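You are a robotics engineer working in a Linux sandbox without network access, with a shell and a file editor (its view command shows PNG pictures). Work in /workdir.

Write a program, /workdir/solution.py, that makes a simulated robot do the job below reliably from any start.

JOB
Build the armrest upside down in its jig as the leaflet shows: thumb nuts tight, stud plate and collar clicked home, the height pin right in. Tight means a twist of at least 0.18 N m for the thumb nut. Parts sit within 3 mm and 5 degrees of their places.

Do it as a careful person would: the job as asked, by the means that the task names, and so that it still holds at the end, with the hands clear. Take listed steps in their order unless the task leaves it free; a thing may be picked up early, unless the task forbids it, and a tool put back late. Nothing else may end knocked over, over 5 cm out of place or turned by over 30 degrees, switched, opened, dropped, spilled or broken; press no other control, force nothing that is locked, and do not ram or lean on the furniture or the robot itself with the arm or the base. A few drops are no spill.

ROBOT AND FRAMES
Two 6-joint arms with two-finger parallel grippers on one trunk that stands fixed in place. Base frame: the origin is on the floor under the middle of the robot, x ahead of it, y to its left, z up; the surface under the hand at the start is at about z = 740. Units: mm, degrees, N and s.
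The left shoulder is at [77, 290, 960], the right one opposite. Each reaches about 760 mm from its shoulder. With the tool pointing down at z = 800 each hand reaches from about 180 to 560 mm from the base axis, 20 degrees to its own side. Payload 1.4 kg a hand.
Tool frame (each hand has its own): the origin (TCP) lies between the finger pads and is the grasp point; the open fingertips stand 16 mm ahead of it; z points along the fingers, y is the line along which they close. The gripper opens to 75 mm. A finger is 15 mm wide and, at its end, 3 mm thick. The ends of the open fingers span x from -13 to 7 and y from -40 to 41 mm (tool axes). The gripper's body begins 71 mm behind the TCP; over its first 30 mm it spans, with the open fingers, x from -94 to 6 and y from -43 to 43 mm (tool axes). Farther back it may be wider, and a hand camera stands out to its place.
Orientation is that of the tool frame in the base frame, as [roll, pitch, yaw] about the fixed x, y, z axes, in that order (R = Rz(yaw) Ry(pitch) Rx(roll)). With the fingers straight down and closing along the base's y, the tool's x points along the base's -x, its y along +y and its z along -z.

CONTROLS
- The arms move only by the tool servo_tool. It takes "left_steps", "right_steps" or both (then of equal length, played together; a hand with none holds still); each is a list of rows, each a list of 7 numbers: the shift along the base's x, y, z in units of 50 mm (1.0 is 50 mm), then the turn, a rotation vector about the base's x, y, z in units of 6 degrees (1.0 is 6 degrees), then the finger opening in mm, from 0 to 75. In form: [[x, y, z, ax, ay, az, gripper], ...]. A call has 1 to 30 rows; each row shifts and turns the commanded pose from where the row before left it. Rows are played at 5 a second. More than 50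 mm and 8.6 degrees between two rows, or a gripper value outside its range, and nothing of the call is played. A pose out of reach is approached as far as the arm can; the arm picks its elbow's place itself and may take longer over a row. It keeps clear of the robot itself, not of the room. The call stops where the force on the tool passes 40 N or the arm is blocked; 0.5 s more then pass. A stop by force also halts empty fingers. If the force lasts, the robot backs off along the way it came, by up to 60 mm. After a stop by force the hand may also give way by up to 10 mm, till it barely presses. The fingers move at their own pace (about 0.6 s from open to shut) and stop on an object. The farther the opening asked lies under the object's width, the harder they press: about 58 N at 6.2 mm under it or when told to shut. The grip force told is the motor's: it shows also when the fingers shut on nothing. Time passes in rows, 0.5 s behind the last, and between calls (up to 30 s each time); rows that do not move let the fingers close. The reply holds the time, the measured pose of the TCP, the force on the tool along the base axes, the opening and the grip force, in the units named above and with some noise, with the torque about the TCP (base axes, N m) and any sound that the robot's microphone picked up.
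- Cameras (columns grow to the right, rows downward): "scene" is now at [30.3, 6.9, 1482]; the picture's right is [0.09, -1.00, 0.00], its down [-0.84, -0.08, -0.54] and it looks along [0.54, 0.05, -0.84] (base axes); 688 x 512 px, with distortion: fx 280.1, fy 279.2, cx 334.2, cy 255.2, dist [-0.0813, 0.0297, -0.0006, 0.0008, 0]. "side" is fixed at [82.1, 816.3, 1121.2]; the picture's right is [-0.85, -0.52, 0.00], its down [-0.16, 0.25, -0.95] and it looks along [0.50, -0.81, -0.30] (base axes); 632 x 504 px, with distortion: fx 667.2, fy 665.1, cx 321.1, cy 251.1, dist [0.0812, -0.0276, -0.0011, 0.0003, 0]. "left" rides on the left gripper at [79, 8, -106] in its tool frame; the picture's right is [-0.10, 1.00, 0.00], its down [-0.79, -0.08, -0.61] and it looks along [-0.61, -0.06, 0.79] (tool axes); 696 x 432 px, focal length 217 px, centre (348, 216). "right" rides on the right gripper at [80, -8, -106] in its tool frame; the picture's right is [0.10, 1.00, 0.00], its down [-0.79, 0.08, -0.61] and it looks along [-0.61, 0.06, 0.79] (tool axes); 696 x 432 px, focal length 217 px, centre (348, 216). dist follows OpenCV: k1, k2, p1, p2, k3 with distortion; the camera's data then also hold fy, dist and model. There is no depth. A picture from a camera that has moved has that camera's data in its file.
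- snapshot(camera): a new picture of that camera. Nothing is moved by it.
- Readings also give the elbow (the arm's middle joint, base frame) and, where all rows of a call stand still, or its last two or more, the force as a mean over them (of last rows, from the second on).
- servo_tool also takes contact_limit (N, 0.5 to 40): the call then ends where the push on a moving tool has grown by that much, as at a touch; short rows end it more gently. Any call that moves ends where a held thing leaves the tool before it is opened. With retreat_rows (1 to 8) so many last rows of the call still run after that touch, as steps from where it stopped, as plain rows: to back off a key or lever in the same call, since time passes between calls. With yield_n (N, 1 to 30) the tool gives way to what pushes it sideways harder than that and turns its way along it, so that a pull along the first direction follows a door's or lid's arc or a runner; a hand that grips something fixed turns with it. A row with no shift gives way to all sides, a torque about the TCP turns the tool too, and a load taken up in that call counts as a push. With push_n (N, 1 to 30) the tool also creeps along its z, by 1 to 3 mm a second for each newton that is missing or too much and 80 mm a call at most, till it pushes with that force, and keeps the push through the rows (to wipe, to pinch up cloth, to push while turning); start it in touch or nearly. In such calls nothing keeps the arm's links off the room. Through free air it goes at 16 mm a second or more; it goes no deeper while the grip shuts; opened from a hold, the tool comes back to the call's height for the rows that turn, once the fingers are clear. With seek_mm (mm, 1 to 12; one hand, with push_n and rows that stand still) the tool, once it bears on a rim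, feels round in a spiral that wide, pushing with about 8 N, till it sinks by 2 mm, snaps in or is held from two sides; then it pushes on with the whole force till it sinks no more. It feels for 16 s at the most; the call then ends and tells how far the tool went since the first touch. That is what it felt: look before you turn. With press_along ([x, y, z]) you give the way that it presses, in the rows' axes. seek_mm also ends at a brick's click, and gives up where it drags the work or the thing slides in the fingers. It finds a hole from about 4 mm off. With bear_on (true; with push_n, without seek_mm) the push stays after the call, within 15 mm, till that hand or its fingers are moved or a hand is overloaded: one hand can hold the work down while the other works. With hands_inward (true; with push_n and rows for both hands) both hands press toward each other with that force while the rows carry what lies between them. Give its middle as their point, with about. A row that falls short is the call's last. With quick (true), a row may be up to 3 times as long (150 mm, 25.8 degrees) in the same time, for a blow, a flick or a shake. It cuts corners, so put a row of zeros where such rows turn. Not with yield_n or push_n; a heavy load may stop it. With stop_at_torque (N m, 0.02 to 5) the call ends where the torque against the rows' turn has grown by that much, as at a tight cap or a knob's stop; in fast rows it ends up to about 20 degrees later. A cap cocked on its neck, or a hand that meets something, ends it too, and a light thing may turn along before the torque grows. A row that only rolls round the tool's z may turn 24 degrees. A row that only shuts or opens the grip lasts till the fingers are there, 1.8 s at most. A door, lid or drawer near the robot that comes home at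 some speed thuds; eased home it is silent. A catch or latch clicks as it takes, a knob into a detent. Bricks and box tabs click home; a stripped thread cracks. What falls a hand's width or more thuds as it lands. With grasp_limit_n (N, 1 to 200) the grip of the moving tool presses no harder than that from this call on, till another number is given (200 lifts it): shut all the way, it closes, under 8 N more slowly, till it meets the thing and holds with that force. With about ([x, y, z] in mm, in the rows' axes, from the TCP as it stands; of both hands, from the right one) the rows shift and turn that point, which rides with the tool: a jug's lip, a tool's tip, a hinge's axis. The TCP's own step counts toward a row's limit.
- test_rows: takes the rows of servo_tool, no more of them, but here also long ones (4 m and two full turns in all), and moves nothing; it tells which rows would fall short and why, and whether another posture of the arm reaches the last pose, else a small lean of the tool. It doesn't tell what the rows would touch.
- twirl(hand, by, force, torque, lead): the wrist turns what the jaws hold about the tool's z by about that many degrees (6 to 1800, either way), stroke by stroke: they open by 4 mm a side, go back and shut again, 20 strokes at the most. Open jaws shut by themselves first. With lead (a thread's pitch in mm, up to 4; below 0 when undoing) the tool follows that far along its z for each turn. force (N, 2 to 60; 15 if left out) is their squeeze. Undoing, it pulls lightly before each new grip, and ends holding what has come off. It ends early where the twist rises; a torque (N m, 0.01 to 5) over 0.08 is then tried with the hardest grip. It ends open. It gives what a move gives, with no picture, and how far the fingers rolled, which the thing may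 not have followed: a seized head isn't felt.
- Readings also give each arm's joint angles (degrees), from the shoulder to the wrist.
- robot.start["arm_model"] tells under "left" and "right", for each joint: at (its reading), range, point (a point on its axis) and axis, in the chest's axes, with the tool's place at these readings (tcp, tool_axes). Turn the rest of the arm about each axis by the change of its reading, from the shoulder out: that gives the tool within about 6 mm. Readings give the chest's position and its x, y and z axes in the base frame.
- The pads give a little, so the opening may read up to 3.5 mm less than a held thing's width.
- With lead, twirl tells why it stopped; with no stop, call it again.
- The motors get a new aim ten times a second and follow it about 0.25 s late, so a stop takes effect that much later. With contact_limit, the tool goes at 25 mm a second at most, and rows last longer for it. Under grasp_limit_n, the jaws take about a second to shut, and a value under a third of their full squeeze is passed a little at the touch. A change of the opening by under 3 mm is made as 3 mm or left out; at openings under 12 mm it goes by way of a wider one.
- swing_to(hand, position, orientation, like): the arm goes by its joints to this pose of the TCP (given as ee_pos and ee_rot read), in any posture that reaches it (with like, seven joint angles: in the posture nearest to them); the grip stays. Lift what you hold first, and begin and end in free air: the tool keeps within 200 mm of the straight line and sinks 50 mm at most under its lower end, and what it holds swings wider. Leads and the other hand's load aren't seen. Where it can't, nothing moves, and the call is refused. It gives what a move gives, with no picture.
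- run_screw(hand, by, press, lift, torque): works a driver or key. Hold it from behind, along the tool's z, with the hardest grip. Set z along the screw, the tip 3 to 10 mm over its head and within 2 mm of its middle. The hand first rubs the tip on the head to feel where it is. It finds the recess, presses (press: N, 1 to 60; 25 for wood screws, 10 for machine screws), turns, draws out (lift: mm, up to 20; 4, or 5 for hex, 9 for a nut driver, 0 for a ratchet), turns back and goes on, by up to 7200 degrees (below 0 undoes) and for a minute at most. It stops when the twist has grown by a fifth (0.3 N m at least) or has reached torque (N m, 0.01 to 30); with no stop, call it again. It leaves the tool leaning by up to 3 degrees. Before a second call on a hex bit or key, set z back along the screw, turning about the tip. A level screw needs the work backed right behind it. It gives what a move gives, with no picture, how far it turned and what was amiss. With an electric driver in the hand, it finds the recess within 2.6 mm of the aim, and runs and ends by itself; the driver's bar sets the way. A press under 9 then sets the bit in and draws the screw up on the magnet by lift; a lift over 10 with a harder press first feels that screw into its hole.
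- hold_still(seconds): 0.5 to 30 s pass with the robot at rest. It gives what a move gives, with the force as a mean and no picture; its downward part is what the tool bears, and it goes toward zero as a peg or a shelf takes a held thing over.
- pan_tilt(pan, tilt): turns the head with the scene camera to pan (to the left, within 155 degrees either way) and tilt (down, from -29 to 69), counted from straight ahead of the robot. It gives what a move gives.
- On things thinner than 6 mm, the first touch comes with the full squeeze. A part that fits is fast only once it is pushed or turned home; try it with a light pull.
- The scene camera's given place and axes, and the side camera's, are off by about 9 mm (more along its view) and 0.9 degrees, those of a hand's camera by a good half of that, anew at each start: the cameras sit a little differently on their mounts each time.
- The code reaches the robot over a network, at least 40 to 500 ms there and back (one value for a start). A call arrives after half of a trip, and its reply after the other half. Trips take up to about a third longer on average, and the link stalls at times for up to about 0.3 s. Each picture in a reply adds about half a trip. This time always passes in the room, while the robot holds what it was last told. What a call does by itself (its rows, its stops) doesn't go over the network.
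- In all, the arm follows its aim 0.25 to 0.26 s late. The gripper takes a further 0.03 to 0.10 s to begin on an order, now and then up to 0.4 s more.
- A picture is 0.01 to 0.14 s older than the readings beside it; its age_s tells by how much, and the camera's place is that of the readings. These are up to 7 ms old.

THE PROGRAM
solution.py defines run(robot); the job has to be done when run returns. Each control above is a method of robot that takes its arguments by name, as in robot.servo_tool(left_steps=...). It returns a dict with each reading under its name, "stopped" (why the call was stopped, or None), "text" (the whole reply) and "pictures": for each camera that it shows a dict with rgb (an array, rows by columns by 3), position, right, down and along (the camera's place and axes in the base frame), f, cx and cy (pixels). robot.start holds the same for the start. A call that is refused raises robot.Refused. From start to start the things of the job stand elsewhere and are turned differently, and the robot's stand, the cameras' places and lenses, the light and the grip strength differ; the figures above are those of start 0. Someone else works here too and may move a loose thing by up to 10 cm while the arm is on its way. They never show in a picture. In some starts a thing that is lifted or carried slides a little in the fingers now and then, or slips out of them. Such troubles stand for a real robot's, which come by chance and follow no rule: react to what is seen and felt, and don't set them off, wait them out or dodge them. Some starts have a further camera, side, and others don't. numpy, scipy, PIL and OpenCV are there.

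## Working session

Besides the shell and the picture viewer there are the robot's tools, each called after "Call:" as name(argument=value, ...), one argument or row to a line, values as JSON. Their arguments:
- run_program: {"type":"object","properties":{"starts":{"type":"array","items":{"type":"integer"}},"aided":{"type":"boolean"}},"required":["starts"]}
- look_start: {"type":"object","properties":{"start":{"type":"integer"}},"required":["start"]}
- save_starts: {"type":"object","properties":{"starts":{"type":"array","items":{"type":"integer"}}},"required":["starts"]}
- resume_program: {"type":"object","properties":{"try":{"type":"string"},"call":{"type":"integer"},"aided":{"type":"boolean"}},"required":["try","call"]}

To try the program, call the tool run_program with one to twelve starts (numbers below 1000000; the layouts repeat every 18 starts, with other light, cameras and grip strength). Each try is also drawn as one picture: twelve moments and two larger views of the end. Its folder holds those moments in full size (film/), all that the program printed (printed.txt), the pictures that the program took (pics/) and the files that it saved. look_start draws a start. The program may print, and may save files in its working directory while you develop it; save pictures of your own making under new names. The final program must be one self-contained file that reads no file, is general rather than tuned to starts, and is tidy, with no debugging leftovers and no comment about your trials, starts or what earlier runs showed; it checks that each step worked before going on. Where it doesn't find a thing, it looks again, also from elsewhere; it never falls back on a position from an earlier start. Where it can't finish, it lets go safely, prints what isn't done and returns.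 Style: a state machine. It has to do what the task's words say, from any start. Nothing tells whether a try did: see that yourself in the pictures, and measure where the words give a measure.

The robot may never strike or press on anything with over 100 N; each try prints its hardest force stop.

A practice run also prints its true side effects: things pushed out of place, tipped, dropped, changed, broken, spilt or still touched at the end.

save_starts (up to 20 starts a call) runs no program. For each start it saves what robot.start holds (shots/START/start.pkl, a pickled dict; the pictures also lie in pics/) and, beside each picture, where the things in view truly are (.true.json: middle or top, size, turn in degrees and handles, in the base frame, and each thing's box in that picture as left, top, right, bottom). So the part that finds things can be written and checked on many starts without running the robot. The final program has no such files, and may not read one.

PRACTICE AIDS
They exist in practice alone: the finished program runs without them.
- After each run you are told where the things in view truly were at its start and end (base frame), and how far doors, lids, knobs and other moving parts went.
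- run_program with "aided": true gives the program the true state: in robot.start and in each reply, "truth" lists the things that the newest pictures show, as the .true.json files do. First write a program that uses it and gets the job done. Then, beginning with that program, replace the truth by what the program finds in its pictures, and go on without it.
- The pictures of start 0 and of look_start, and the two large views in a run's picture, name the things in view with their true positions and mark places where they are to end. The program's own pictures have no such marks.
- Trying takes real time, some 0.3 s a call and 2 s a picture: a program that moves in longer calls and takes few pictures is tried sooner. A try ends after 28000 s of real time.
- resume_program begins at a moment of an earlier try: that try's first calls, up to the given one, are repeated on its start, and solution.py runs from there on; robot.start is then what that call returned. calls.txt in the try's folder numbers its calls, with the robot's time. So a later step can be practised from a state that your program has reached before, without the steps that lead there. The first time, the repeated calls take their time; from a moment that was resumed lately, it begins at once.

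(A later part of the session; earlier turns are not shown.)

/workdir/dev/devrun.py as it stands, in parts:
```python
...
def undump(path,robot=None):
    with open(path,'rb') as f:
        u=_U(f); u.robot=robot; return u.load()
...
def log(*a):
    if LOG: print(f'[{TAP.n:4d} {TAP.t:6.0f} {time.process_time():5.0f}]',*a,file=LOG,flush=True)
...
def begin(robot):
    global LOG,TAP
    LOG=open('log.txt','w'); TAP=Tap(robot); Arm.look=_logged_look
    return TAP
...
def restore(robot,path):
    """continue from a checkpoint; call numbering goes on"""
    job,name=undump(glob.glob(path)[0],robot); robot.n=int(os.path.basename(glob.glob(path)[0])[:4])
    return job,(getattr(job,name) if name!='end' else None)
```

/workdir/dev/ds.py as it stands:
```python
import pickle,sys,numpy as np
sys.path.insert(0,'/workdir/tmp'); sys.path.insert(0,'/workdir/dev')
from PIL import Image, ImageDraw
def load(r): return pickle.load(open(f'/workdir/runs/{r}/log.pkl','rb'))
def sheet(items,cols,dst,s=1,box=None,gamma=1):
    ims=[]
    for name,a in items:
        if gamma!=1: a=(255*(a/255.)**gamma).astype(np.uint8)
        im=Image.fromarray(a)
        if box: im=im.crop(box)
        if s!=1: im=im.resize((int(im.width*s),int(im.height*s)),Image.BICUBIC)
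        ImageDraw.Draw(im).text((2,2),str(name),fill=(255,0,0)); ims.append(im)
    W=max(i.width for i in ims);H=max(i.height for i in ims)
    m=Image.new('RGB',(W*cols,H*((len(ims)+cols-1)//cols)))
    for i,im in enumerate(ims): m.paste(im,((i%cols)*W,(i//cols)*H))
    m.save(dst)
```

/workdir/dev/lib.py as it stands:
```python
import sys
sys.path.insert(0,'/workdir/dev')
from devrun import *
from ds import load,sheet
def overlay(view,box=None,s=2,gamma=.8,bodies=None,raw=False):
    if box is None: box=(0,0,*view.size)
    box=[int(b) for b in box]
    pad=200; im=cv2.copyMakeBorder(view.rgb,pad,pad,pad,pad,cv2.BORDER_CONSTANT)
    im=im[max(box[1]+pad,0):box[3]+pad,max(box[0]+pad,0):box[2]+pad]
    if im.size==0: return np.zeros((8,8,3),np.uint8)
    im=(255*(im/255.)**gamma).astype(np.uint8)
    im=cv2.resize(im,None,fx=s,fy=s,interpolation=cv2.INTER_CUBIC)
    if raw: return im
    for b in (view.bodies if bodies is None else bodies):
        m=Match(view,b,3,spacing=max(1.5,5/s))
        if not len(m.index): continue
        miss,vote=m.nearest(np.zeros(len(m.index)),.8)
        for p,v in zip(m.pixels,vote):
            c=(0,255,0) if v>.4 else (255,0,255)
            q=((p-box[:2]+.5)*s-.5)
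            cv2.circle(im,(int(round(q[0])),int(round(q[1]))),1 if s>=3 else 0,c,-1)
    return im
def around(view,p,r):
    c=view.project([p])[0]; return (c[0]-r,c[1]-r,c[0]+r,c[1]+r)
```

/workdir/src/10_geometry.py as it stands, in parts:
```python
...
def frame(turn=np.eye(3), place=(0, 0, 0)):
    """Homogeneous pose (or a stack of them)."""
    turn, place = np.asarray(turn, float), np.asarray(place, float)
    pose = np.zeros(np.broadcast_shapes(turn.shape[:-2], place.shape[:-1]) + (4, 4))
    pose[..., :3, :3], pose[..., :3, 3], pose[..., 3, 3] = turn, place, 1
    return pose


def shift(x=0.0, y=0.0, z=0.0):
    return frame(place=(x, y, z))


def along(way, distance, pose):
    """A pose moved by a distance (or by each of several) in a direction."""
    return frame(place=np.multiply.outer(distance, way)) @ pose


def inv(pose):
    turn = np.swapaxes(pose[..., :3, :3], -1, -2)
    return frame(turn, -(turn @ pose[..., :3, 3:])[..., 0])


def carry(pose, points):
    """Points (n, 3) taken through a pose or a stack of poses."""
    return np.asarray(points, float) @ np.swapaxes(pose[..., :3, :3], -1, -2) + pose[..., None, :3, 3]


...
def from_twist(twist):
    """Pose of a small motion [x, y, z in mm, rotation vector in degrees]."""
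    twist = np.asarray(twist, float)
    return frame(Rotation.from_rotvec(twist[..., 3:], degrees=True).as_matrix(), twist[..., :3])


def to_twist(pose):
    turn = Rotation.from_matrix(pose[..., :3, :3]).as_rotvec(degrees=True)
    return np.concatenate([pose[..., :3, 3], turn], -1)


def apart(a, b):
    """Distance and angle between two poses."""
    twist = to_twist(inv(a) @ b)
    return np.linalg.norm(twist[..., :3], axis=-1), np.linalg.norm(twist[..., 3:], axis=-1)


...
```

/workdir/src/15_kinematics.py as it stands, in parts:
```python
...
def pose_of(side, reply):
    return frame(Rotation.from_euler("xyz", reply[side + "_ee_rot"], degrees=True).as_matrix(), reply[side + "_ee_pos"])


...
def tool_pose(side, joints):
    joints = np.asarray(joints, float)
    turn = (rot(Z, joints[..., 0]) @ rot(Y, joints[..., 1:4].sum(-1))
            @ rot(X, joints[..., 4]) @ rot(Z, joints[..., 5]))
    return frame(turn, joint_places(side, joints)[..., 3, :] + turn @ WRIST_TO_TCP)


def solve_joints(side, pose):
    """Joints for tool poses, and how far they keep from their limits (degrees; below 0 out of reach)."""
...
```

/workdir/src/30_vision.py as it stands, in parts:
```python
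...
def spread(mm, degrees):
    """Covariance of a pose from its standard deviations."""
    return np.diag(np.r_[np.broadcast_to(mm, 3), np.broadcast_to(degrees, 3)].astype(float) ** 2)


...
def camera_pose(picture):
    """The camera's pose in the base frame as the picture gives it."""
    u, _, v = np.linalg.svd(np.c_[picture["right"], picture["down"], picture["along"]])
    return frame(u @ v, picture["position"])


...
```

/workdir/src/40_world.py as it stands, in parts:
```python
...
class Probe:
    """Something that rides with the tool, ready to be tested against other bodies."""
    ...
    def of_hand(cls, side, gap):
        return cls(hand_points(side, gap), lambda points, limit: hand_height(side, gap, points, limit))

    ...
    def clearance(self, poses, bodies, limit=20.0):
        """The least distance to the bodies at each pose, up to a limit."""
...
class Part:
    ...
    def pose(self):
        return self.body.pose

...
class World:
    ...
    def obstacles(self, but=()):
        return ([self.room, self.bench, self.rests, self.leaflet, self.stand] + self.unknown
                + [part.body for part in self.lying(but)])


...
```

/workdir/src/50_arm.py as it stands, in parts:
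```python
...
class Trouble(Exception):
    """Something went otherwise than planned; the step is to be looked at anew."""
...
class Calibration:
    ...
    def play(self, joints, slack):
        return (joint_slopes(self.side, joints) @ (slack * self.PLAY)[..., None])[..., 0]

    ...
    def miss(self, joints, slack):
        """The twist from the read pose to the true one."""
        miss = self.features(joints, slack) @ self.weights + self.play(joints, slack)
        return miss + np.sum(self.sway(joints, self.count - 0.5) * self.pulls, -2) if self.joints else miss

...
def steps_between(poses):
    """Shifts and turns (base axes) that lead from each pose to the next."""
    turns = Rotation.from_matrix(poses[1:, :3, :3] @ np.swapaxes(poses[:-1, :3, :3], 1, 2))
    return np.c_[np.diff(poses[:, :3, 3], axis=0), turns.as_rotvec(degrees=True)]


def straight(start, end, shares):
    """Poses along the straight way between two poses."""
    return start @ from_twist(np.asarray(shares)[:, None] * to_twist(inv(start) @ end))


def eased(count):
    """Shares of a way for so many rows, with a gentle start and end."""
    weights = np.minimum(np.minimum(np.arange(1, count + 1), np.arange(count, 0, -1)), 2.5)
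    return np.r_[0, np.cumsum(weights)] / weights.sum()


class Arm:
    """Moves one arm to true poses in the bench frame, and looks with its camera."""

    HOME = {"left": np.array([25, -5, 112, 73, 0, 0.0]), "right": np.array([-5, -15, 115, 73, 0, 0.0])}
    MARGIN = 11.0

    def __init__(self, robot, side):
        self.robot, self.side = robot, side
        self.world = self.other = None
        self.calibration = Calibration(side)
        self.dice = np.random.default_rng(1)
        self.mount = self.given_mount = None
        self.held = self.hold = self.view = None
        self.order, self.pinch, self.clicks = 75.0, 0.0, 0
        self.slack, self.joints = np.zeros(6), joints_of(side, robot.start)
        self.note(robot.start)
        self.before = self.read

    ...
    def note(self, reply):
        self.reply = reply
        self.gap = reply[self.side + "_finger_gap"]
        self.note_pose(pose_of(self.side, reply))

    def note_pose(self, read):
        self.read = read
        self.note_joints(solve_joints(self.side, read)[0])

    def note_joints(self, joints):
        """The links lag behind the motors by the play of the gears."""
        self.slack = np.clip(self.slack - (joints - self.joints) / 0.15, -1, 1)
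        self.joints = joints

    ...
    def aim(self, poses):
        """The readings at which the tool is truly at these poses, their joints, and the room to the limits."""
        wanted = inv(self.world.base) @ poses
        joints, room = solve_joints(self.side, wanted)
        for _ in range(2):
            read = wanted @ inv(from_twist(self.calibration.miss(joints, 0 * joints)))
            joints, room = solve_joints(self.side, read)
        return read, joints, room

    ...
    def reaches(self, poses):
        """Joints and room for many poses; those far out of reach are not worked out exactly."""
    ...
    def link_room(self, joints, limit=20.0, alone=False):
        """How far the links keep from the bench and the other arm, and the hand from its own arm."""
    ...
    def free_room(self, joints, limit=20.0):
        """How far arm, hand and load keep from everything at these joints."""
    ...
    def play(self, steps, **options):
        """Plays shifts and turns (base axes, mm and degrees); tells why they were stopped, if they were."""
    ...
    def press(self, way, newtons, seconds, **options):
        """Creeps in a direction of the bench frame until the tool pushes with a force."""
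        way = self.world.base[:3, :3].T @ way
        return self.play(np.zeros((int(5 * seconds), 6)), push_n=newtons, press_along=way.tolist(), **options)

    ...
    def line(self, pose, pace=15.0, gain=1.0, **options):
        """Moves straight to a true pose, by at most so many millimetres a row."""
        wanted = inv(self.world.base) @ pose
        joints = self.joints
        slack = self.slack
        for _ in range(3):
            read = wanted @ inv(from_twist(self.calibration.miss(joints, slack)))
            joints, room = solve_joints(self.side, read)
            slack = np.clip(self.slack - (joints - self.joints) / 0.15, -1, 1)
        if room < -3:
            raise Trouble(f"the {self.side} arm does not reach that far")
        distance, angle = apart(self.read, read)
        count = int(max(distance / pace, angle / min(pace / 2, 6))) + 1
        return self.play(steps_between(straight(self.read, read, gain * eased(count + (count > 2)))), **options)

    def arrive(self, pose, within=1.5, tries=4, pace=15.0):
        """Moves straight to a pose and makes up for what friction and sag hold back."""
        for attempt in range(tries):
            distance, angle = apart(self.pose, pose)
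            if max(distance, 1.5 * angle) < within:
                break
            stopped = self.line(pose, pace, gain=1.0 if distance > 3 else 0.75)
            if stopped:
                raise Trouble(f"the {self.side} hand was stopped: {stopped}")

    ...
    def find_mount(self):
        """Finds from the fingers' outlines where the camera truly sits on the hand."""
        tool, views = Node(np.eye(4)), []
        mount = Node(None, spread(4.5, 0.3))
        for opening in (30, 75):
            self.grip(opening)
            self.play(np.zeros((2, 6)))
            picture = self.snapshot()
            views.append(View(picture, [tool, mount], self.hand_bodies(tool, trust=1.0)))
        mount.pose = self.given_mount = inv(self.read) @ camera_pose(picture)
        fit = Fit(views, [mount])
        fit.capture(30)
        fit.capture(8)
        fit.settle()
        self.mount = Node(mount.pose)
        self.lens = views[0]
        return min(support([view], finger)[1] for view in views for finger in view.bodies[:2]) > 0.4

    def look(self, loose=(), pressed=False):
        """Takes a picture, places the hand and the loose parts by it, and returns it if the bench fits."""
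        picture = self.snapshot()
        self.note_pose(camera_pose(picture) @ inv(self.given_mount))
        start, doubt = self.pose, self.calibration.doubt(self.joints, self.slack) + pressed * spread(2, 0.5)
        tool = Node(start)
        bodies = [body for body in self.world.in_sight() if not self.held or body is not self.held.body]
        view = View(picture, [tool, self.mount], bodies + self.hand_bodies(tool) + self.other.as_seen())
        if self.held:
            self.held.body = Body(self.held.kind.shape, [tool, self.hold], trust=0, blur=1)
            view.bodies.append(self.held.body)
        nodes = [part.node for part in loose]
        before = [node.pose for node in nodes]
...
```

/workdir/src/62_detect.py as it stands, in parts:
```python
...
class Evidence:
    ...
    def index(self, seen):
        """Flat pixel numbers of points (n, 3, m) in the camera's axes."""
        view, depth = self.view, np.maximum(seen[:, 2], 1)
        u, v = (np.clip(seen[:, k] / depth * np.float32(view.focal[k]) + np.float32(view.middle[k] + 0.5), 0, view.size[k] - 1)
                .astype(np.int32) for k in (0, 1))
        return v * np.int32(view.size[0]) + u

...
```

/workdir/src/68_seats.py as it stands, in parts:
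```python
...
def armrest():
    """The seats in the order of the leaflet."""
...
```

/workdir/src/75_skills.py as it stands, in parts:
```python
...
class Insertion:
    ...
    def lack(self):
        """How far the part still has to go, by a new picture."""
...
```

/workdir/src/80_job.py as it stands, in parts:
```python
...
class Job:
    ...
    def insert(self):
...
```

```bash
cd /workdir && grep -A6 "^# 221 snap" runs/022_start13/raw.txt | cut -c1-400; cat > tmp/q.py <<'E'
import sys,glob,json; sys.path.insert(0,'dev')
from lib import *
for s in (12,13):
    job,_=undump(glob.glob(f'runs/021_start{s}/cp/*_choose.pkl')[0])
    st=pickle.load(open(f'shots/{s}/start.pkl','rb'))
    for arm in job.arms:
        m=inv(pose_of(arm.side,st))@camera_pose(st['pictures'][arm.side])
        print(s,arm.side,m[:3,3],arm.given_mount[:3,3],to_twist(inv(m)@arm.given_mount),arm.mount.pose[:3,3])
    p=st['pictures']['left']; print({k:v for k,v in p.items() if k!='rgb'})
E
python3 tmp/q.py; head -20 runs/021_start13/log.txt | cut -c1-170
```

```text
# 221 snapshot {'camera': 'right'} 
taken
# 222 snapshot {'camera': 'right'} 
taken
# 223 snapshot {'camera': 'right'} 
taken
# 224 servo_tool {'right_steps': [[0.0, 0.0, 0.0, 0.0, 0.0, 0.0, 0.0], [0.0, 0.0, 0.0, 0.0, 0.0, 0.0, 0.0], [0.0, 0.0, 0.0, 0.0, 0.0, 0.0, 0.0], [0.0, 0.0, 0.0, 0.0, 0.0, 0.0, 0.0], [0.0, 0.0, 0.0, 0.0, 0.0, 0.0, 0.0], [0.0, 0.0, 0.0, 0.0, 0.0, 0.0, 0.0], [0.0, 0.0, 0.0, 0.0, 0.0, 0.0, 0.0], [0.0, 0.0, 0.0, 0.0, 0.0, 0.0, 0.0], [0.0, 0.0, 0.0, 0.0, 0.0, 0.0, 0.0], [0.0, 0.0, 0.0, 0.0, 0.0, 0.0, 0.
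12 left [  79.36    7.57 -107.34] [  79.27    7.56 -107.41] [-0.01  0.12 -0.    0.04 -0.07 -0.01] [  83.86    7.55 -102.9 ]
12 right [  80.66   -7.56 -105.62] [  80.55   -7.55 -105.68] [ 0.    0.12  0.03 -0.04 -0.03  0.07] [  75.19   -7.95 -106.84]
{'position': array([ 232.6,  127.9, 1097.2]), 'right': array([ 0.1 ,  0.99, -0.01]), 'down': array([ 0.78, -0.07,  0.62]), 'along': array([ 0.61, -0.07, -0.79]), 'f': 217.1, 'cx': 348.0, 'cy': 216.0, 'age_s': 0.029}
13 left [  82.04    8.21 -105.55] [  82.21    8.09 -105.23] [-0.14 -0.32  0.16 -0.06 -0.09  0.02] [  73.7    10.65 -109.61]
13 right [  78.84   -7.57 -105.78] [  78.63   -7.37 -105.75] [ 0.18  0.17  0.16  0.01 -0.01 -0.03] [  75.54   -6.12 -106.38]
{'position': array([ 203.9,  429.2, 1093.3]), 'right': array([0.09, 1.  , 0.01]), 'down': array([ 0.79, -0.08,  0.61]), 'along': array([ 0.61, -0.05, -0.79]), 'f': 217.1, 'cx': 348.0, 'cy': 216.0, 'age_s': 0.043}
[   1      2     0]     servo l 5 [-40.   -35.65 -18.96  -0.45  -0.31  24.8 ] g 75.0  -> [245.2 386.8 969.3] F [1.  0.9 1.1] T [-0.01  0.02  0.01] gap 75.0 0.0 
[   2      3     1]     servo r 4 [-60.68 -70.67 -43.83  -0.59  -6.86  -5.24] g 75.0  -> [ 248.2 -316.4  988.2] F [2.4 0.2 1.5] T [-0.01  0.03  0.01] gap 75.0 0.1 
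[   4      6     1]     servo l 1 [0. 0. 0. 0. 0. 0.] g 30.0  -> [245.7 386.8 969.2] F [-1.1 -0.3 -0.2] T [ 0.   -0.02 -0.01] gap 30.3 0.2 
[   5      7     1]     servo l 2 [0. 0. 0. 0. 0. 0.] g 30.0  -> [245.7 386.9 969.2] F [-1.1 -1.  -1.4] T [ 0.   -0.02  0.03] gap 30.3 0.0 
[   7      8     1]     servo l 1 [0. 0. 0. 0. 0. 0.] g 75.0  -> [245.4 386.4 969.3] F [-1.1  0.  -0.8] T [-0.01 -0.01 -0.02] gap 75.0 0.1 
[   8      9     1]     servo l 2 [0. 0. 0. 0. 0. 0.] g 75.0  -> [245.4 386.4 969.3] F [-0.6 -0.2 -1.1] T [0.01 0.01 0.  ] gap 75.0 0.2 
[  10     11     1]     servo r 1 [0. 0. 0. 0. 0. 0.] g 30.0  -> [ 248.4 -316.4  988. ] F [-1.6 -0.6 -0.3] T [-0.03 -0.03  0.02] gap 30.4 0.0 
[  11     12     1]     servo r 2 [0. 0. 0. 0. 0. 0.] g 30.0  -> [ 248.3 -316.3  988. ] F [ 0.2 -0.9 -0.7] T [-0.01  0.02 -0.01] gap 30.4 0.1 
[  13     13     1]     servo r 1 [0. 0. 0. 0. 0. 0.] g 75.0  -> [ 248.3 -316.3  987.9] F [0.  0.1 0. ] T [0.01 0.01 0.  ] gap 74.8 0.1 
[  14     14     1]     servo r 2 [0. 0. 0. 0. 0. 0.] g 75.0  -> [ 248.3 -316.3  987.9] F [ 0.2 -0.8  0. ] T [ 0.06  0.02 -0.04] gap 74.8 0.1 
[  15     14     1] == STATE search 
[  16     18     2]     servo r 10 [146.44 159.99 -92.44  -1.98   9.98  43.33] g 75.0  -> [ 394.5 -155.6  896.5] F [ 0.7 -0.2 -0.8] T [ 0.03  0.06 -0.06] gap 74.8 0.0 
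[  17     18     2] look right q0.72 miss [15.77  1.71  0.58 -0.11  0.34 -2.55] sd [0.35 0.25 0.36 0.08 0.1  0.05]
[  18     22     2]     servo l 12 [ 179.12 -242.94  -75.99   -0.43   -7.9   -35.57] g 75.0  -> [424.2 143.2 893.8] F [ 0.5 -0.5  1.1] T [-0.01  0.04 -0.03] gap 75.0 0.0 
[  19     22     2] look left q0.69 miss [ 11.04 -11.03  -1.48  -1.27  -0.14   3.23] sd [0.26 0.19 0.16 0.03 0.1  0.02]
[  20     25     2]     servo l 12 [ 41.68 121.14   3.96   1.87  -5.06 -81.17] g 75.0  -> [466.3 265.5 896. ] F [ 1.7 -1.1  0. ] T [ 0.02 -0.02 -0.01] gap 75.0 0.0 
[  21     25     2] look left q0.86 miss [ 0.5   0.62 -0.1  -0.11  0.28 -0.2 ] sd [0.9  0.98 0.53 0.27 0.2  0.08]
[  22     30     3]     servo r 13 [ 79.53  59.51   3.71 -15.31  -7.8   82.45] g 75.0  -> [472.6 -97.2 898.8] F [-2.8 -1.6  0.9] T [0.02 0.03 0.03] gap 74.8 0.0 
[  23     30     3] look right q0.80 miss [ 0.82  0.09  1.21 -0.27 -0.1  -0.13] sd [0.5  0.41 0.3  0.13 0.19 0.04]
[  24     33     3]     servo r 9 [ -36.52 -242.56   -2.     11.92   12.86  -52.62] g 75.0  -> [ 438.6 -339.8  897. ] F [-3.3 -1.3  0.1] T [-0.03 -0.05  0.01] gap 74.8 0.
```

```bash
cd /workdir && python3 - <<'E'
import re
p='src/50_arm.py'; s=open(p).read()
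s=s.replace("""        self.mount = self.given_mount = None""","""        self.mount = self.given_eye = None""")
s=s.replace("""        mount.pose = self.given_mount = inv(self.read) @ camera_pose(picture)
""","""        mount.pose = inv(self.read) @ camera_pose(picture)
        self.given_eye = mount.pose[:3, 3].copy()
""")
s=s.replace("""        self.note_pose(camera_pose(picture) @ inv(self.given_mount))
""","""        crept = picture["position"] - carry(self.read, [self.given_eye])[0]
        if np.linalg.norm(crept) > 0.6:
            log('crept', crept)
            self.note_pose(frame(place=crept) @ self.read)
""")
open(p,'w').write(s)
E
cat > solution.py <<'E'
import sys; sys.path.insert(0,'/workdir/dev')
from devrun import *
def run(robot):
    robot=begin(robot)
    job,state=restore(robot,'/workdir/runs/021_start13/cp/0212_*')
    for a in job.arms: a.given_eye=a.given_mount[:3,3]
    arm=job.arm
    rng=np.random.default_rng(0)
    base=arm.read.copy(); cmd=base.copy()
    def go(poses):
        nonlocal cmd
        poses=np.array([cmd]+list(poses)); arm.play(steps_between(poses)); cmd=poses[-1]
    def offs(pose,top,size):
        j0,j1=solve_joints(arm.side,np.array([pose,top]))[0]
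        d=j1-j0; return tool_pose(arm.side,j1+np.where(d<-0.15,-1,1)*np.maximum(size-np.abs(d),0))
    size=np.array([.6,.8,1,1,1,1.5])
    designs={
     'plain':lambda t:[along(Z,10,t)]*2+[along(Z,h,t) for h in (7.5,5,2.5,0)],
     'offs':lambda t:[offs(t,along(Z,10,t),size)]*2+[along(Z,h,t) for h in (7.5,5,2.5,0)],
     'offslow':lambda t:[offs(t,along(Z,10,t),size)]*2+[along(Z,h,t) for h in np.linspace(9,0,10)],
     'offfast':lambda t:[offs(t,along(Z,12,t),size)]*2+[along(Z,h,t) for h in (6,0)],
     'direct':lambda t:[t]}
    for name,f in designs.items():
        E=[];L=[]
        for k in range(10):
            t=frame(place=rng.normal(size=3)*[1,1,.5])@base
            go(f(t)); e=arm.read[:3,3]-t[:3,3]; E.append(e)
            v=arm.look(); L.append((inv(arm.world.base)@v.chain[0].pose)[:3,3]-t[:3,3])
            log('E',name,e,L[-1])
        log('R',name,'read',np.mean(E[1:],0),np.std(E[1:],0),'true',np.std(L[1:],0),'true-read',np.std(np.array(L[1:])-E[1:],0))
E
```

```text
(no output)
```

Call:
resume_program(
  try="021_start13",
  call=212,
  aided=false,
)

```text
start 13: the program ran to its end; ended at 472 s after 100 calls; force stops 0; side effects: ar spacer1 is still touched; picture: runs/023_start13/film.png
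truly, at the start (base frame, mm): arm pad middle [612.0, -7.0, 753.0], turned -85.0 degrees; glide strip middle [608.0, 275.0, 760.0], turned -91.0 degrees; arm column middle [513.0, 273.0, 796.0], turned 96.0 degrees; spacer middle [535.0, -269.0, 752.0], turned -131.0 degrees; slide liner middle [562.0, -207.0, 768.0], turned 7.0 degrees; spacer middle [487.0, -227.0, 752.0], turned 1.0 degrees; slide liner middle [432.0, -218.0, 768.0], turned 88.0 degrees; seat bracket middle [655.0, -305.0, 767.0], turned -166.0 degrees; height pin middle [593.0, -275.0, 770.0], turned -90.0 degrees; stud plate middle [428.0, 273.0, 772.0], turned -90.0 degrees; thumb nut middle [413.0, -315.0, 760.0], turned -90.0 degrees; thumb nut middle [413.0, -375.0, 760.0], turned -90.0 degrees; column collar middle [494.0, -335.0, 759.0], turned -85.0 degrees; lever paddle middle [473.0, 574.0, 768.0], turned 90.0 degrees; height lever middle [413.0, 595.0, 771.0], turned 180.0 degrees; spring guide middle [543.0, 500.0, 756.0], turned -90.0 degrees
truly, at the end (base frame, mm): arm pad middle [509.0, 0.0, 765.0], turned -90.0 degrees; glide strip middle [509.0, -1.0, 792.0], turned -90.0 degrees; arm column middle [509.0, -1.0, 844.0], turned 90.0 degrees; spacer middle [508.0, 64.0, 836.0], turned -153.0 degrees; slide liner middle [562.0, -207.0, 768.0], turned 7.0 degrees; spacer middle [487.0, -227.0, 752.0], turned 1.0 degrees; slide liner middle [432.0, -218.0, 768.0], turned 88.0 degrees; seat bracket middle [655.0, -305.0, 767.0], turned -166.0 degrees; height pin middle [593.0, -275.0, 770.0], turned -90.0 degrees; stud plate middle [509.0, 0.0, 796.0], turned -90.0 degrees; thumb nut middle [413.0, -315.0, 760.0], turned -90.0 degrees; thumb nut middle [413.0, -375.0, 760.0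], turned -90.0 degrees; column collar middle [494.0, -335.0, 759.0], turned -85.0 degrees; leaflet middle [808.0, -1.0, 873.0], turned -93.0 degrees; height lever middle [413.0, 595.0, 771.0], turned 180.0 degrees; lever paddle middle [473.0, 574.0, 768.0], turned 90.0 degrees
```

```bash
cd /workdir && grep " R \|crept" runs/023_start13/log.txt | cut -c1-170; grep " E " runs/023_start13/log.txt | cut -c18-100 | awk 'NR<=20 || NR>40'
```

```text
[ 214    347     1] crept [-0.08  0.11 -0.74]
[ 216    350     1] crept [-0.79  0.17 -1.73]
[ 218    352     1] crept [-0.34  0.29 -0.44]
[ 220    355     1] crept [-0.32  0.34 -0.44]
[ 222    358     2] crept [-0.32  0.24 -0.54]
[ 224    360     2] crept [-0.63  0.23 -0.68]
[ 226    363     2] crept [-0.29  0.47 -0.63]
[ 228    365     3] crept [-0.3   0.49 -1.11]
[ 230    368     3] crept [-0.38  0.25 -1.  ]
[ 232    370     3] crept [-0.67  0.19 -1.6 ]
[ 232    370     4] R plain read [-0.27 -0.77  0.61] [0.46 0.37 1.12] true [0.69 0.87 1.38] true-read [0.5  0.74 0.59]
[ 234    373     4] crept [-0.61  0.06 -0.79]
[ 236    376     4] crept [-0.41 -0.08 -0.58]
[ 238    378     4] crept [-0.35  0.18 -0.97]
[ 240    381     5] crept [-0.31  0.52 -0.74]
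[ 242    383     5] crept [-0.35  0.18 -0.79]
[ 244    386     5] crept [-0.25  0.22 -0.73]
[ 246    388     5] crept [-0.36  0.24 -0.85]
[ 248    391     6] crept [-0.17  0.37 -0.81]
[ 250    393     6] crept [-0.6   0.47 -0.87]
[ 252    396     6] crept [-0.6   0.1  -0.51]
[ 252    396     7] R offs read [ 0.43 -1.33  0.56] [0.31 0.31 0.98] true [0.34 0.42 1.27] true-read [0.18 0.21 0.31]
[ 254    400     7] crept [-0.64  0.23 -1.3 ]
[ 256    404     7] crept [-0.27  0.46 -1.13]
[ 258    407     7] crept [-0.4   0.5  -0.62]
[ 262    415     8] crept [-0.39  0.28 -0.74]
[ 264    419     8] crept [-0.3   0.61 -0.39]
[ 266    422     9] crept [-0.52  0.39 -0.64]
[ 268    426     9] crept [-0.71  0.22 -1.18]
[ 270    430     9] crept [-0.17  0.26 -0.8 ]
[ 272    434     9] crept [-0.71  0.22 -1.14]
[ 272    434    10] R offslow read [ 0.63 -1.13  1.19] [0.49 0.42 1.52] true [0.5  0.6  1.86] true-read [0.18 0.25 0.42]
[ 274    436    10] crept [-0.6   0.6  -0.84]
[ 276    438    10] crept [-0.32  0.29 -1.13]
[ 278    440    10] crept [-0.09  0.64 -0.33]
[ 280    442    11] crept [-0.1   0.1  -0.71]
[ 282    445    11] crept [-0.7   0.07 -1.17]
[ 284    447    11] crept [-0.54  0.17 -0.94]
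[ 286    449    12] crept [-0.25 -0.07 -0.73]
[ 288    452    12] crept [-0.2  -0.19 -1.73]
[ 290    454    12] crept [-0.1  -0.1  -1.03]
[ 292    456    13] crept [-0.82  0.15 -1.12]
[ 292    456    13] R offfast read [ 0.4  -1.21  0.18] [0.46 0.42 1.35] true [0.33 0.38 1.3 ] true-read [0.2  0.22 0.55]
[ 294    458    13] crept [-0.61  0.42 -0.58]
[ 296    459    13] crept [-0.29  0.28 -0.97]
[ 298    460    14] crept [-0.19  0.28 -0.77]
[ 300    462    14] crept [-0.24  0.27 -0.87]
[ 302    464    14] crept [-0.4   0.36 -0.51]
[ 304    465    15] crept [-0.36  0.4  -0.67]
[ 306    467    15] crept [-0.43  0.3  -0.77]
[ 308    468    15] crept [-0.53  0.26 -0.89]
[ 310    470    15] crept [-0.5   0.3  -1.03]
[ 312    471    16] crept [-0.67  0.31 -0.68]
[ 312    471    16] R direct read [ 1.29 -0.97  0.81] [0.93 0.85 1.87] true [1.06 1.14 2.41] true-read [0.34 0.54 0.56]
1] E plain [-0.12 -0.46  2.92] [-14.51 -13.07  -1.07]
1] E plain [ 0.5  -0.56  1.56] [-14.94 -12.96  -3.99]
1] E plain [ 0.   -0.44  1.6 ] [-14.6  -12.73  -2.47]
2] E plain [-0.73 -0.97 -0.58] [-15.55 -13.39  -4.96]
2] E plain [-0.07 -0.88 -0.63] [-15.   -13.32  -4.96]
2] E plain [-0.36 -1.45  0.4 ] [-16.2  -12.58  -4.23]
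3] E plain [-0.2  -0.54  2.11] [-15.41 -12.22  -2.34]
3] E plain [ 0.14 -0.13  1.97] [-16.1  -10.37  -2.68]
3] E plain [-1.   -1.09 -0.38] [-16.74 -12.31  -5.57]
4] E plain [-0.77 -0.84 -0.57] [-16.34 -13.16  -6.5 ]
4] E offs [ 0.52 -0.59  1.22] [-15.64 -11.31  -3.34]
4] E offs [ 0.67 -0.81  2.07] [-15.58 -11.47  -1.95]
4] E offs [ 0.06 -1.57  0.55] [-16.01 -12.59  -4.  ]
5] E offs [ 0.51 -0.84  2.19] [-15.7  -11.2   -2.23]
5] E offs [ 0.16 -1.28 -0.39] [-16.24 -11.74  -5.4 ]
5] E offs [ 0.72 -1.36  0.86] [-15.48 -11.85  -3.62]
6] E offs [ 1.01 -1.71 -0.23] [-15.49 -12.11  -5.14]
6] E offs [ 0.22 -1.49  0.62] [-15.93 -11.85  -4.05]
6] E offs [ 0.1  -1.69 -0.87] [-16.51 -12.47  -5.94]
7] E offs [ 0.41 -1.21  0.28] [-16.15 -11.94  -4.43]
3] E direct [ 0.52 -0.84  3.11] [-15.95 -11.06  -1.18]
4] E direct [ 0.33 -1.56 -0.47] [-15.91 -12.28  -5.83]
4] E direct [ 0.23 -2.06 -0.77] [-15.9  -12.72  -5.85]
4] E direct [ 0.24 -1.45 -1.29] [-16.22 -11.82  -6.39]
5] E direct [2.35 0.58 3.75] [-13.53 -10.22   0.  ]
5] E direct [2.77 0.1  3.37] [-13.51 -10.16  -0.56]
5] E direct [ 1.37 -1.73 -0.43] [-13.97 -13.81  -5.65]
5] E direct [ 1.88 -0.37  3.05] [-14.31 -10.66  -1.14]
6] E direct [ 0.49 -1.44  0.3 ] [-15.98 -11.81  -4.72]
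6] E direct [ 1.92 -0.79 -0.2 ] [-14.56 -11.15  -4.83]
```

```bash
cd /workdir && python3 - <<'E'
p='src/50_arm.py'; s=open(p).read()
s=s.replace("""        self.mount = self.given_eye = None
        self.held""","""        self.mount = self.held""")
s=s.replace("""        self.given_eye = mount.pose[:3, 3].copy()
""","")
s=s.replace("""        crept = picture["position"] - carry(self.read, [self.given_eye])[0]
        if np.linalg.norm(crept) > 0.6:
            log('crept', crept)
            self.note_pose(frame(place=crept) @ self.read)
""","")
s=s.replace("""        self.note_pose(pose_of(self.side, reply))

    def note_pose(self, read):
        self.read = read
        self.note_joints(solve_joints(self.side, read)[0])
""","""        self.read = pose_of(self.side, reply)
        self.note_joints(solve_joints(self.side, self.read)[0])
""")
s=s.replace("""    def arrive(self, pose,""",'''    def land(self, pose, out, gain=1.0):
        """Comes to a pose from a little way out, every joint from one side, so that friction and play act alike each time."""
        wanted, top = self.aim(along(out, np.array([0.0, 10]), pose))[1]
        sides = np.where(top - wanted < -0.1, -1, 1)
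        sides[0] = SIDES[self.side] if abs(top[0] - wanted[0]) < 0.3 else sides[0]
        tops = top + np.outer([1, 0.5, 0], sides * np.maximum(self.RUN_UP - np.abs(top - wanted), 0))
        room = self.free_room(tops, 3)
        top = tops[np.argmax(room >= room[2] - 0.5)]
        read = self.reading_for(pose, sides)
        read = straight(self.read, read, [gain])[0]
        way = self.world.base[:3, :3].T @ out
        peak = tool_pose(self.side, top + solve_joints(self.side, read)[0] - wanted)
        rising = straight(self.read, peak, eased(int(max(np.divide(apart(self.read, peak), (14, 5)))) + 1))
        stopped = self.play(steps_between(np.concatenate([rising, [peak], along(way, np.array([7.5, 5, 2.5, 0, 0]), read)])))
        if stopped:
            raise Trouble(f"the {self.side} hand was stopped: {stopped}")
        self.slack = np.clip(self.slack + (top - wanted) / 0.15, -1, 1)

    def reading_for(self, pose, slack=None):
        """The reading at which the tool is truly at a pose, come to straight from here or with the play given."""
        wanted, joints, play = inv(self.world.base) @ pose, self.joints, self.slack
        for _ in range(3):
            read = wanted @ inv(from_twist(self.calibration.miss(joints, play)))
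            joints, room = solve_joints(self.side, read)
            play = np.clip(self.slack - (joints - self.joints) / 0.15, -1, 1) if slack is None else slack
        if room < -3:
            raise Trouble(f"the {self.side} arm does not reach that far")
        return read

    def arrive(self, pose,''')
a=s.index("        wanted = inv(self.world.base) @ pose\n        joints = self.joints"); b=s.index("        distance, angle = apart(self.read, read)")
s=s[:a]+"        read = self.reading_for(pose)\n"+s[b:]
s=s.replace("""    MARGIN = 11.0
""","""    MARGIN = 11.0
    RUN_UP = np.array([0.6, 0.8, 1.0, 1.0, 1.0, 1.5])  # degrees that take up the friction and play of each joint
""")
open(p,'w').write(s)
E
grep -n "self.mount = self" src/50_arm.py; grep -n "def along" -A8 src/10_geometry.py; grep -n "def apart" -A6 src/10_geometry.py
cat > solution.py <<'E'
import sys; sys.path.insert(0,'/workdir/dev')
from devrun import *
def run(robot):
    robot=begin(robot)
    job,state=restore(robot,'/workdir/runs/021_start13/cp/0212_*')
    arm=job.arm; ins=job.insertion; seat=job.seat
    def hover(off,n=2):
        goal=lambda: frame(place=off)@ins.goal(seat.travel+2.5)()
        for k in range(n):
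            arm.land(goal(),Z,1 if k==0 else .8); arm.look(); log('E land',(arm.view.chain[0].pose@inv(goal()))[:3,3] if 0 else arm.view.chain[0].pose[:3,3]-goal()[:3,3])
    hover([0,0,0],3)
    for mode in ('seek4','seek8','wiggle'):
      for off in ([2.2,0,0],[0,2.2,0],[-3.5,0,0],[0,-3.5,0]):
        hover(np.array(off,float))
        if mode=='wiggle':
            arm.press(-Z,3,1)
            t=np.arange(29); r=np.minimum(1.5+t*.3,7)*(t<28); pts=np.c_[r*np.cos(t*np.pi/3),r*np.sin(t*np.pi/3),0*t]
            arm.play(np.c_[np.diff(np.vstack([[0,0,0],pts]),axis=0),np.zeros((29,3))],push_n=3,press_along=[0,0,-1])
        else:
            arm.press(-Z,3,1); arm.press(-Z,8,1,seek_mm=int(mode[4:]))
        txt=arm.reply['text'].split('\n')[-1]
        log('R',mode,off,round(ins.lack(),1),txt[:150])
        arm.press(-Z,1,1)
        arm.line(along(Z,seat.travel+6-seat.lack(arm.pose@arm.hold.pose),arm.pose),pace=6)
E
```

```text
120:        self.mount = self.held = self.hold = self.view = None
25:def along(way, distance, pose):
26-    """A pose moved by a distance (or by each of several) in a direction."""
27-    return frame(place=np.multiply.outer(distance, way)) @ pose
28-
29-
30-def inv(pose):
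31-    turn = np.swapaxes(pose[..., :3, :3], -1, -2)
32-    return frame(turn, -(turn @ pose[..., :3, 3:])[..., 0])
33-
56:def apart(a, b):
57-    """Distance and angle between two poses."""
58-    twist = to_twist(inv(a) @ b)
59-    return np.linalg.norm(twist[..., :3], axis=-1), np.linalg.norm(twist[..., 3:], axis=-1)
60-
61-
62-def angle_between(a, b):
```

Call:
resume_program(
  try="021_start13",
  call=212,
  aided=false,
)

```text
start 13: the program ran to its end; ended at 613 s after 114 calls; force stops 0; side effects: ar spacer1 is still touched; picture: runs/024_start13/film.png
truly, at the start (base frame, mm): arm pad middle [612.0, -7.0, 753.0], turned -85.0 degrees; glide strip middle [608.0, 275.0, 760.0], turned -91.0 degrees; arm column middle [513.0, 273.0, 796.0], turned 96.0 degrees; spacer middle [535.0, -269.0, 752.0], turned -131.0 degrees; slide liner middle [562.0, -207.0, 768.0], turned 7.0 degrees; spacer middle [487.0, -227.0, 752.0], turned 1.0 degrees; slide liner middle [432.0, -218.0, 768.0], turned 88.0 degrees; seat bracket middle [655.0, -305.0, 767.0], turned -166.0 degrees; height pin middle [593.0, -275.0, 770.0], turned -90.0 degrees; stud plate middle [428.0, 273.0, 772.0], turned -90.0 degrees; thumb nut middle [413.0, -315.0, 760.0], turned -90.0 degrees; thumb nut middle [413.0, -375.0, 760.0], turned -90.0 degrees; column collar middle [494.0, -335.0, 759.0], turned -85.0 degrees; lever paddle middle [473.0, 574.0, 768.0], turned 90.0 degrees; height lever middle [413.0, 595.0, 771.0], turned 180.0 degrees; spring guide middle [543.0, 500.0, 756.0], turned -90.0 degrees
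truly, at the end (base frame, mm): arm pad middle [508.0, 0.0, 765.0], turned -90.0 degrees; glide strip middle [508.0, 0.0, 792.0], turned -90.0 degrees; arm column middle [507.0, -1.0, 844.0], turned 91.0 degrees; spacer middle [508.0, 66.0, 823.0], turned -173.0 degrees; slide liner middle [562.0, -207.0, 768.0], turned 7.0 degrees; spacer middle [487.0, -227.0, 752.0], turned 1.0 degrees; slide liner middle [432.0, -218.0, 768.0], turned 88.0 degrees; seat bracket middle [655.0, -305.0, 767.0], turned -166.0 degrees; height pin middle [593.0, -275.0, 770.0], turned -90.0 degrees; stud plate middle [508.0, 0.0, 796.0], turned -90.0 degrees; thumb nut middle [413.0, -315.0, 760.0], turned -90.0 degrees; thumb nut middle [413.0, -375.0, 760.0], turned -90.0 degrees; column collar middle [494.0, -335.0, 759.0], turned -85.0 degrees; leaflet middle [808.0, -1.0, 873.0], turned -93.0 degrees; height lever middle [413.0, 595.0, 771.0], turned 180.0 degrees; lever paddle middle [473.0, 574.0, 768.0], turned 90.0 degrees
```

```bash
cd /workdir && grep " R \| E \|SLIP\|\] lack" runs/024_start13/log.txt | cut -c1-190 | sed 's/  */ /g'
```

```text
[ 214 348 1] E land [ 1.1 -1.56 2.34]
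[ 216 350 1] E land [-0.71 -0.58 -2.06]
[ 218 354 2] E land [0.28 0.98 1.29]
[ 220 356 2] E land [0.35 0.02 1.28]
[ 222 359 2] E land [-0.14 -0.55 -1.05]
[ 225 379 3] SLIP 1.0649326325688508
[ 225 379 3] lack [ 1.07 -3.14 17.91 0.82 -1.05 0. ] []
[ 225 379 3] R seek4 [2.2, 0, 0] 17.9 head pan, tilt: [-3.0, 57.1]
[ 229 385 3] E land [-2.96 -1.6 -2.42]
[ 231 388 3] E land [0.35 0.18 2.91]
[ 234 394 3] lack [ 0.74 0.06 0.06 -1.32 1.13 -0. ] []
[ 234 394 3] R seek4 [0, 2.2, 0] 0.1 stopped in row 5 (right hand): it sank and bears again, or is held from two sides; the commanded pose is now the measured one
[ 238 401 4] E land [-0.7 0.13 4.37]
[ 240 404 4] E land [-0.64 -0.97 -0.14]
[ 243 409 4] lack [ 0.35 0.1 0.05 -1.88 0.57 0. ] []
[ 243 409 4] R seek4 [-3.5, 0, 0] 0.0 stopped in row 5 (right hand): it sank and bears again, or is held from two sides; the commanded pose is now the measured one
[ 247 416 5] E land [-0.64 -0.41 5.12]
[ 249 418 5] E land [-0.14 -0.3 0.83]
[ 252 438 5] SLIP 1.4347866064148278
[ 252 438 5] lack [-2.87 -4.26 17.63 -0.18 -1.99 -0. ] []
[ 252 438 5] R seek4 [0, -3.5, 0] 17.6 head pan, tilt: [-3.0, 57.1]
[ 256 444 5] E land [-6.45 -2.54 0.96]
[ 258 447 6] E land [-1.39 0.29 1.26]
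[ 261 467 6] SLIP 1.7790509418125924
[ 261 467 6] lack [-0.08 -1.17 0.13 0.87 1.68 0. ] []
[ 261 467 6] R seek8 [2.2, 0, 0] 0.1 head pan, tilt: [-3.0, 57.1]
[ 265 473 6] E land [0.56 4.34 5.83]
[ 267 476 7] E land [-0.36 0.93 1.73]
[ 270 496 7] lack [ 3.43 -7.64 21.14 -3.76 2.95 0. ] []
[ 270 496 7] R seek8 [0, 2.2, 0] 21.1 head pan, tilt: [-3.0, 57.1]
[ 274 501 7] E land [-0.63 4.09 0.12]
[ 276 504 7] E land [-0.23 0.78 -0.31]
[ 279 510 7] lack [ 1.34 0.04 0.45 -2.84 0.27 -0. ] []
[ 279 510 7] R seek8 [-3.5, 0, 0] 0.4 stopped in row 5 (right hand): it sank and bears again, or is held from two sides; the commanded pose is now the measured one
[ 283 516 8] E land [-0.18 -0.85 5.45]
[ 285 519 8] E land [-0.13 -0.25 0.44]
[ 288 538 8] lack [-3.7 -3.31 18.13 -6.69 2.96 -0. ] []
[ 288 538 8] R seek8 [0, -3.5, 0] 18.1 head pan, tilt: [-3.0, 57.1]
[ 292 544 8] E land [-1.29 0.82 1.7 ]
[ 294 547 9] E land [0.31 0.73 0.96]
[ 297 556 9] lack [ 1.46 -0.87 0.03 -0.91 0.56 -0. ] []
[ 297 556 9] R wiggle [2.2, 0, 0] 0.0 head pan, tilt: [-3.0, 57.1]
[ 301 562 9] E land [-0.12 -0.06 3.92]
[ 303 565 9] E land [-0.96 -0.4 -0.76]
[ 306 574 10] lack [ 1.55 -0.64 0.06 -1.44 0.72 -0. ] []
[ 306 574 10] R wiggle [0, 2.2, 0] 0.1 head pan, tilt: [-3.0, 57.1]
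[ 310 580 10] E land [-0.02 0.6 4.09]
[ 312 583 10] E land [0.22 0.42 0.84]
[ 315 592 10] lack [ 1.57 0.44 0.03 -1.77 0.16 0. ] []
[ 315 592 10] R wiggle [-3.5, 0, 0] 0.0 head pan, tilt: [-3.0, 57.1]
[ 319 598 11] E land [-1.26 -1.53 2.15]
[ 321 601 11] E land [0.44 1.07 2.3 ]
[ 324 610 11] lack [ 0.58 -5.09 18.11 -2.5 -0.58 0. ] []
[ 324 610 11] R wiggle [0, -3.5, 0] 18.1 head pan, tilt: [-3.0, 57.1]
```

```bash
cd /workdir && cat tmp/t11.py; cat dev/lib.py | head -60; cat src/60_survey.py; sed -n 1,110p src/10_geometry.py | grep -n "^def \|^class " 
```

```text
import sys,time; sys.path.insert(0,'dev')
from lib import *
for s in map(int,sys.argv[1:]):
    d=undump(f'tmp/found{s}.pkl'); w=d['world']; out=[]; t=time.time()
    for p,seat in zip(w.parts,armrest()):
        pl=Plan(w,d['arms'],p,seat); f=pl.picks()
        if not f: out.append(p.kind.name.split()[-1]+' NONE')
        else:
            _,c,a,g,T=f[0]; direct=np.isfinite(pl.seating(a,g)[0].min())
            out.append('%s %s%.0f%s%s'%(p.kind.name.split()[-1],a.side[0],c,'' if direct else ' RG',' sk%.0f'%g.skews[0] if g.skews[0] else '')+(' w%.0f'%g.widths[0] if p.kind in (PAD,BRACKET) else ''))
        p.put(seat.nominal,spread(1,1)); p.seated=True
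    print(s,'; '.join(out),'%.0fs'%(time.time()-t),flush=True)
import sys
sys.path.insert(0,'/workdir/dev')
from devrun import *
from ds import load,sheet
def overlay(view,box=None,s=2,gamma=.8,bodies=None,raw=False):
    if box is None: box=(0,0,*view.size)
    box=[int(b) for b in box]
    pad=200; im=cv2.copyMakeBorder(view.rgb,pad,pad,pad,pad,cv2.BORDER_CONSTANT)
    im=im[max(box[1]+pad,0):box[3]+pad,max(box[0]+pad,0):box[2]+pad]
    if im.size==0: return np.zeros((8,8,3),np.uint8)
    im=(255*(im/255.)**gamma).astype(np.uint8)
    im=cv2.resize(im,None,fx=s,fy=s,interpolation=cv2.INTER_CUBIC)
    if raw: return im
    for b in (view.bodies if bodies is None else bodies):
        m=Match(view,b,3,spacing=max(1.5,5/s))
        if not len(m.index): continue
        miss,vote=m.nearest(np.zeros(len(m.index)),.8)
        for p,v in zip(m.pixels,vote):
            c=(0,255,0) if v>.4 else (255,0,255)
            q=((p-box[:2]+.5)*s-.5)
            cv2.circle(im,(int(round(q[0])),int(round(q[1]))),1 if s>=3 else 0,c,-1)
    return im
def around(view,p,r):
    c=view.project([p])[0]; return (c[0]-r,c[1]-r,c[0]+r,c[1]+r)
# ---------------------------------------------------------------- looking over the bench

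def open_ground(world):
    """Spots on the table where a loose part may lie."""
    spots = grid(np.arange(-280, 231, 30), np.arange(-510, 421, 30), 15)
    return spots[world.leaflet.shape.height(carry(inv(world.leaflet.pose), spots)) > 5]


def survey(arms, spots, wanted=2.2, most=18, distances=(200, 330)):
    """Pictures that show every spot from several sides."""
    views, seen, need = [], [], np.full(len(spots), wanted)
    for _ in range(most):
        offers = []
        for arm in arms:
            if arm.held:
                continue
            joints, cameras = arm.viewpoints(spots[need > 0.3], distances, 4000)
            sights = unit(cameras[:, None, :3, 3] - spots)
            gain = np.clip((arm.shows(cameras, spots) - 0.45) / 0.45, 0, 1) * np.clip(sights[..., 2] / 0.6, 0, 1)
            for earlier, amount in seen:
                gain *= 1 - amount * np.clip(1 - angle_between(sights, earlier) / 35, 0, 1)
            worth = np.minimum(gain, need) @ (0.4 + need / wanted) * (1 - arm.sweep(arm.joints, joints) / 6000)
            offers.append((worth.max(initial=0), arm, joints, worth))
        best, arm, joints, worth = max(offers, key=lambda offer: offer[0])
        if best < 0.02 * len(spots):
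            break
        if arm.other.sweep(arm.other.joints, arm.HOME[arm.other.side]) > 40 and arm.other.pose[1, 3] * SIDES[arm.side] > -150:
            arm.other.go_home()
        view = arm.look() if arm.visit_best(joints, worth) else None
        if view:
            sights = unit(view.pose[:3, 3] - spots)
            gain = np.clip((arm.shows(view.pose[None], spots)[0] - 0.45) / 0.45, 0, 1) * np.clip(sights[:, 2] / 0.6, 0, 1)
            amount = gain.copy()
            for earlier, share in seen:
                gain *= 1 - share * np.clip(1 - angle_between(sights, earlier) / 35, 0, 1)
            need = np.maximum(need - gain, 0)
            seen.append((sights, amount))
            views.append(view)
            if need.max() <= 0.3:
                break
    return views


def inspect(arm, part, earlier=()):
    """A close picture of one part from a side from which it has not been seen yet, or None."""
    shape = part.kind.shape
    points = carry(part.pose, shape.cloud[::len(shape.cloud) // 30 + 1])
    joints, cameras = arm.viewpoints(part.middle[None], (110 + shape.radius / 2, 200 + shape.radius / 2))
    worth = arm.shows(cameras, points).mean(1) * (1 - arm.sweep(arm.joints, joints) / 4000)
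    for view in earlier:
        worth *= np.minimum(angle_between(cameras[:, :3, 3] - part.middle, view.pose[:3, 3] - part.middle) / 50, 1)
    others = [body for body in arm.world.in_sight() if body is not part.body]
    for k in np.argsort(-worth)[:40]:
        hidden = [body.shape.hides(carry(inv(body.pose), points), carry(inv(body.pose), cameras[k, None, :3, 3])[0]) for body in others]
        worth[k] *= 2 - np.any(hidden, 0).mean() * 2
    return arm.look() if arm.visit_best(joints, worth) else None
6:def rot(axis, degrees):
13:def frame(turn=np.eye(3), place=(0, 0, 0)):
21:def shift(x=0.0, y=0.0, z=0.0):
25:def along(way, distance, pose):
30:def inv(pose):
35:def carry(pose, points):
40:def unit(vector):
45:def from_twist(twist):
51:def to_twist(pose):
56:def apart(a, b):
62:def angle_between(a, b):
66:def turn_onto(a, b):
74:def flattened(pose):
79:def turned_about(point, turn):
85:class Solid:
```

```bash
cd /workdir && cat > tmp/n1.py <<'E'
import sys,time; sys.path.insert(0,'dev')
from lib import *
for s in map(int,sys.argv[1:]):
    d=undump(f'tmp/found{s}.pkl'); w=d['world']; seats=armrest()
    for p,seat in list(zip(w.parts,seats))[:6]: p.put(seat.nominal,spread(1,1)); p.seated=True
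    out=[]
    for seat in seats[6:8]:
        for arm in d['arms']:
            row=[]
            for tilt in (-45,-30,-15,0,15,30):
                g=frame(DOWN@rot(Y,tilt),(0,0,17))@shift(z=5-TIP)
                spins=np.arange(0,360,5.); tools=seat.pose@frame(rot(Z,spins))@g
                j,room=arm.reaches(tools)
                bodies=w.obstacles(w.parts[6:8])
                ok=(room>7)&(Probe.of_hand(arm.side,36).clearance(tools,bodies,8)>3)&(arm.link_room(j,8,alone=True)>3)&(np.abs(j[:,4])<70)
                run=best=0
                for k in np.r_[ok,ok]: run=(run+1)*k; best=max(best,run)
                row.append(5*max(min(best,72)-1,0))
            out.append(arm.side[0]+' '+' '.join('%3d'%r for r in row))
    print('%2d'%s,' | '.join(out),flush=True)
E
timeout 500 python3 tmp/n1.py $(seq 0 17)
```

```text
 0 l  95  60  10  50  40  30 | r   0   0   0   0   0   0 | l  20   0   0   0   5  10 | r  95  50   0   0  10  15
 1 l  95  60  15  55  45  35 | r   0   0   0   0   0   0 | l  20   0   0   0   0   5 | r  95  45   0   0  15  15
 2 l  95  55   0  25  25  20 | r   5   0   0   0   0   0 | l   5   0   0   0   0   0 | r  95  55   0  25  25  25
 3 l  90  45   0  30  25  25 | r   0   0   0   0   0   0 | l  15   0   0   0   0   0 | r  90  45   0   0  10  10
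 4 l  95  50   0   0  10  15 | r  20   0   0   0   5  10 | l   0   0   0   0   0   0 | r  95  55  10  50  35  30
 5 l  95  55  10  50  35  25 | r   0   0   0   0   0   0 | l  20   0   0   0   5  10 | r  90  40   0   0  10  10
 6 l  75  20   0   0   0   5 | r   0   0   0   0   0   0 | l   0   0   0   0   0   0 | r  80  30   0   0   0  10
 7 l  90  45   0   0   5  10 | r  25   0   0   0  10  15 | l   0   0   0   0   0   0 | r 100  60  10  50  45  35
 8 l  80  25   0   0   0   5 | r   0   0   0   0   0   0 | l   0   0   0   0   0   0 | r  75  20   0   0   0   0
 9 l  95  60  15  55  45  35 | r   0   0   0   0   0   0 | l  20   0   0   0   0   5 | r  90  40   0   0  10  10
10 l  95  45   0   0  10  15 | r  15   0   0   0   0   5 | l   0   0   0   0   0   0 | r  90  50   5  40  25  25
11 l  90  45   0   5  15  15 | r   5   0   0   0   0   0 | l   0   0   0   0   0   0 | r  95  55   0  30  25  25
12 l 100  60  10  55  45  40 | r   0   0   0   0   0   0 | l  20   0   0   0   5  10 | r  90  45   0   0   5   5
13 l  95  55   0  30  25  20 | r   5   0   0   0   0   0 | l   5   0   0   0   0   0 | r  95  55   0  25  20  20
14 l 100  60   0  30  25  25 | r  10   0   0   0   0   5 | l   5   0   0   0   0   0 | r 100  60   0  45  30  30
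15 l  80  30   0   0   5   5 | r   0   0   0   0   0   0 | l   0   0   0   0   0   0 | r  85  35   0   0   5  15
16 l  95  55   0  30  25  25 | r   5   0   0   0   0   0 | l   5   0   0   0   0   0 | r  95  55   0  20  25  20
17 l   0   0   0   0   0   0 | r  15   0  30  55  25  35 | l   0   0   0   0   0   0 | r 120  60   0  30  55  65
```

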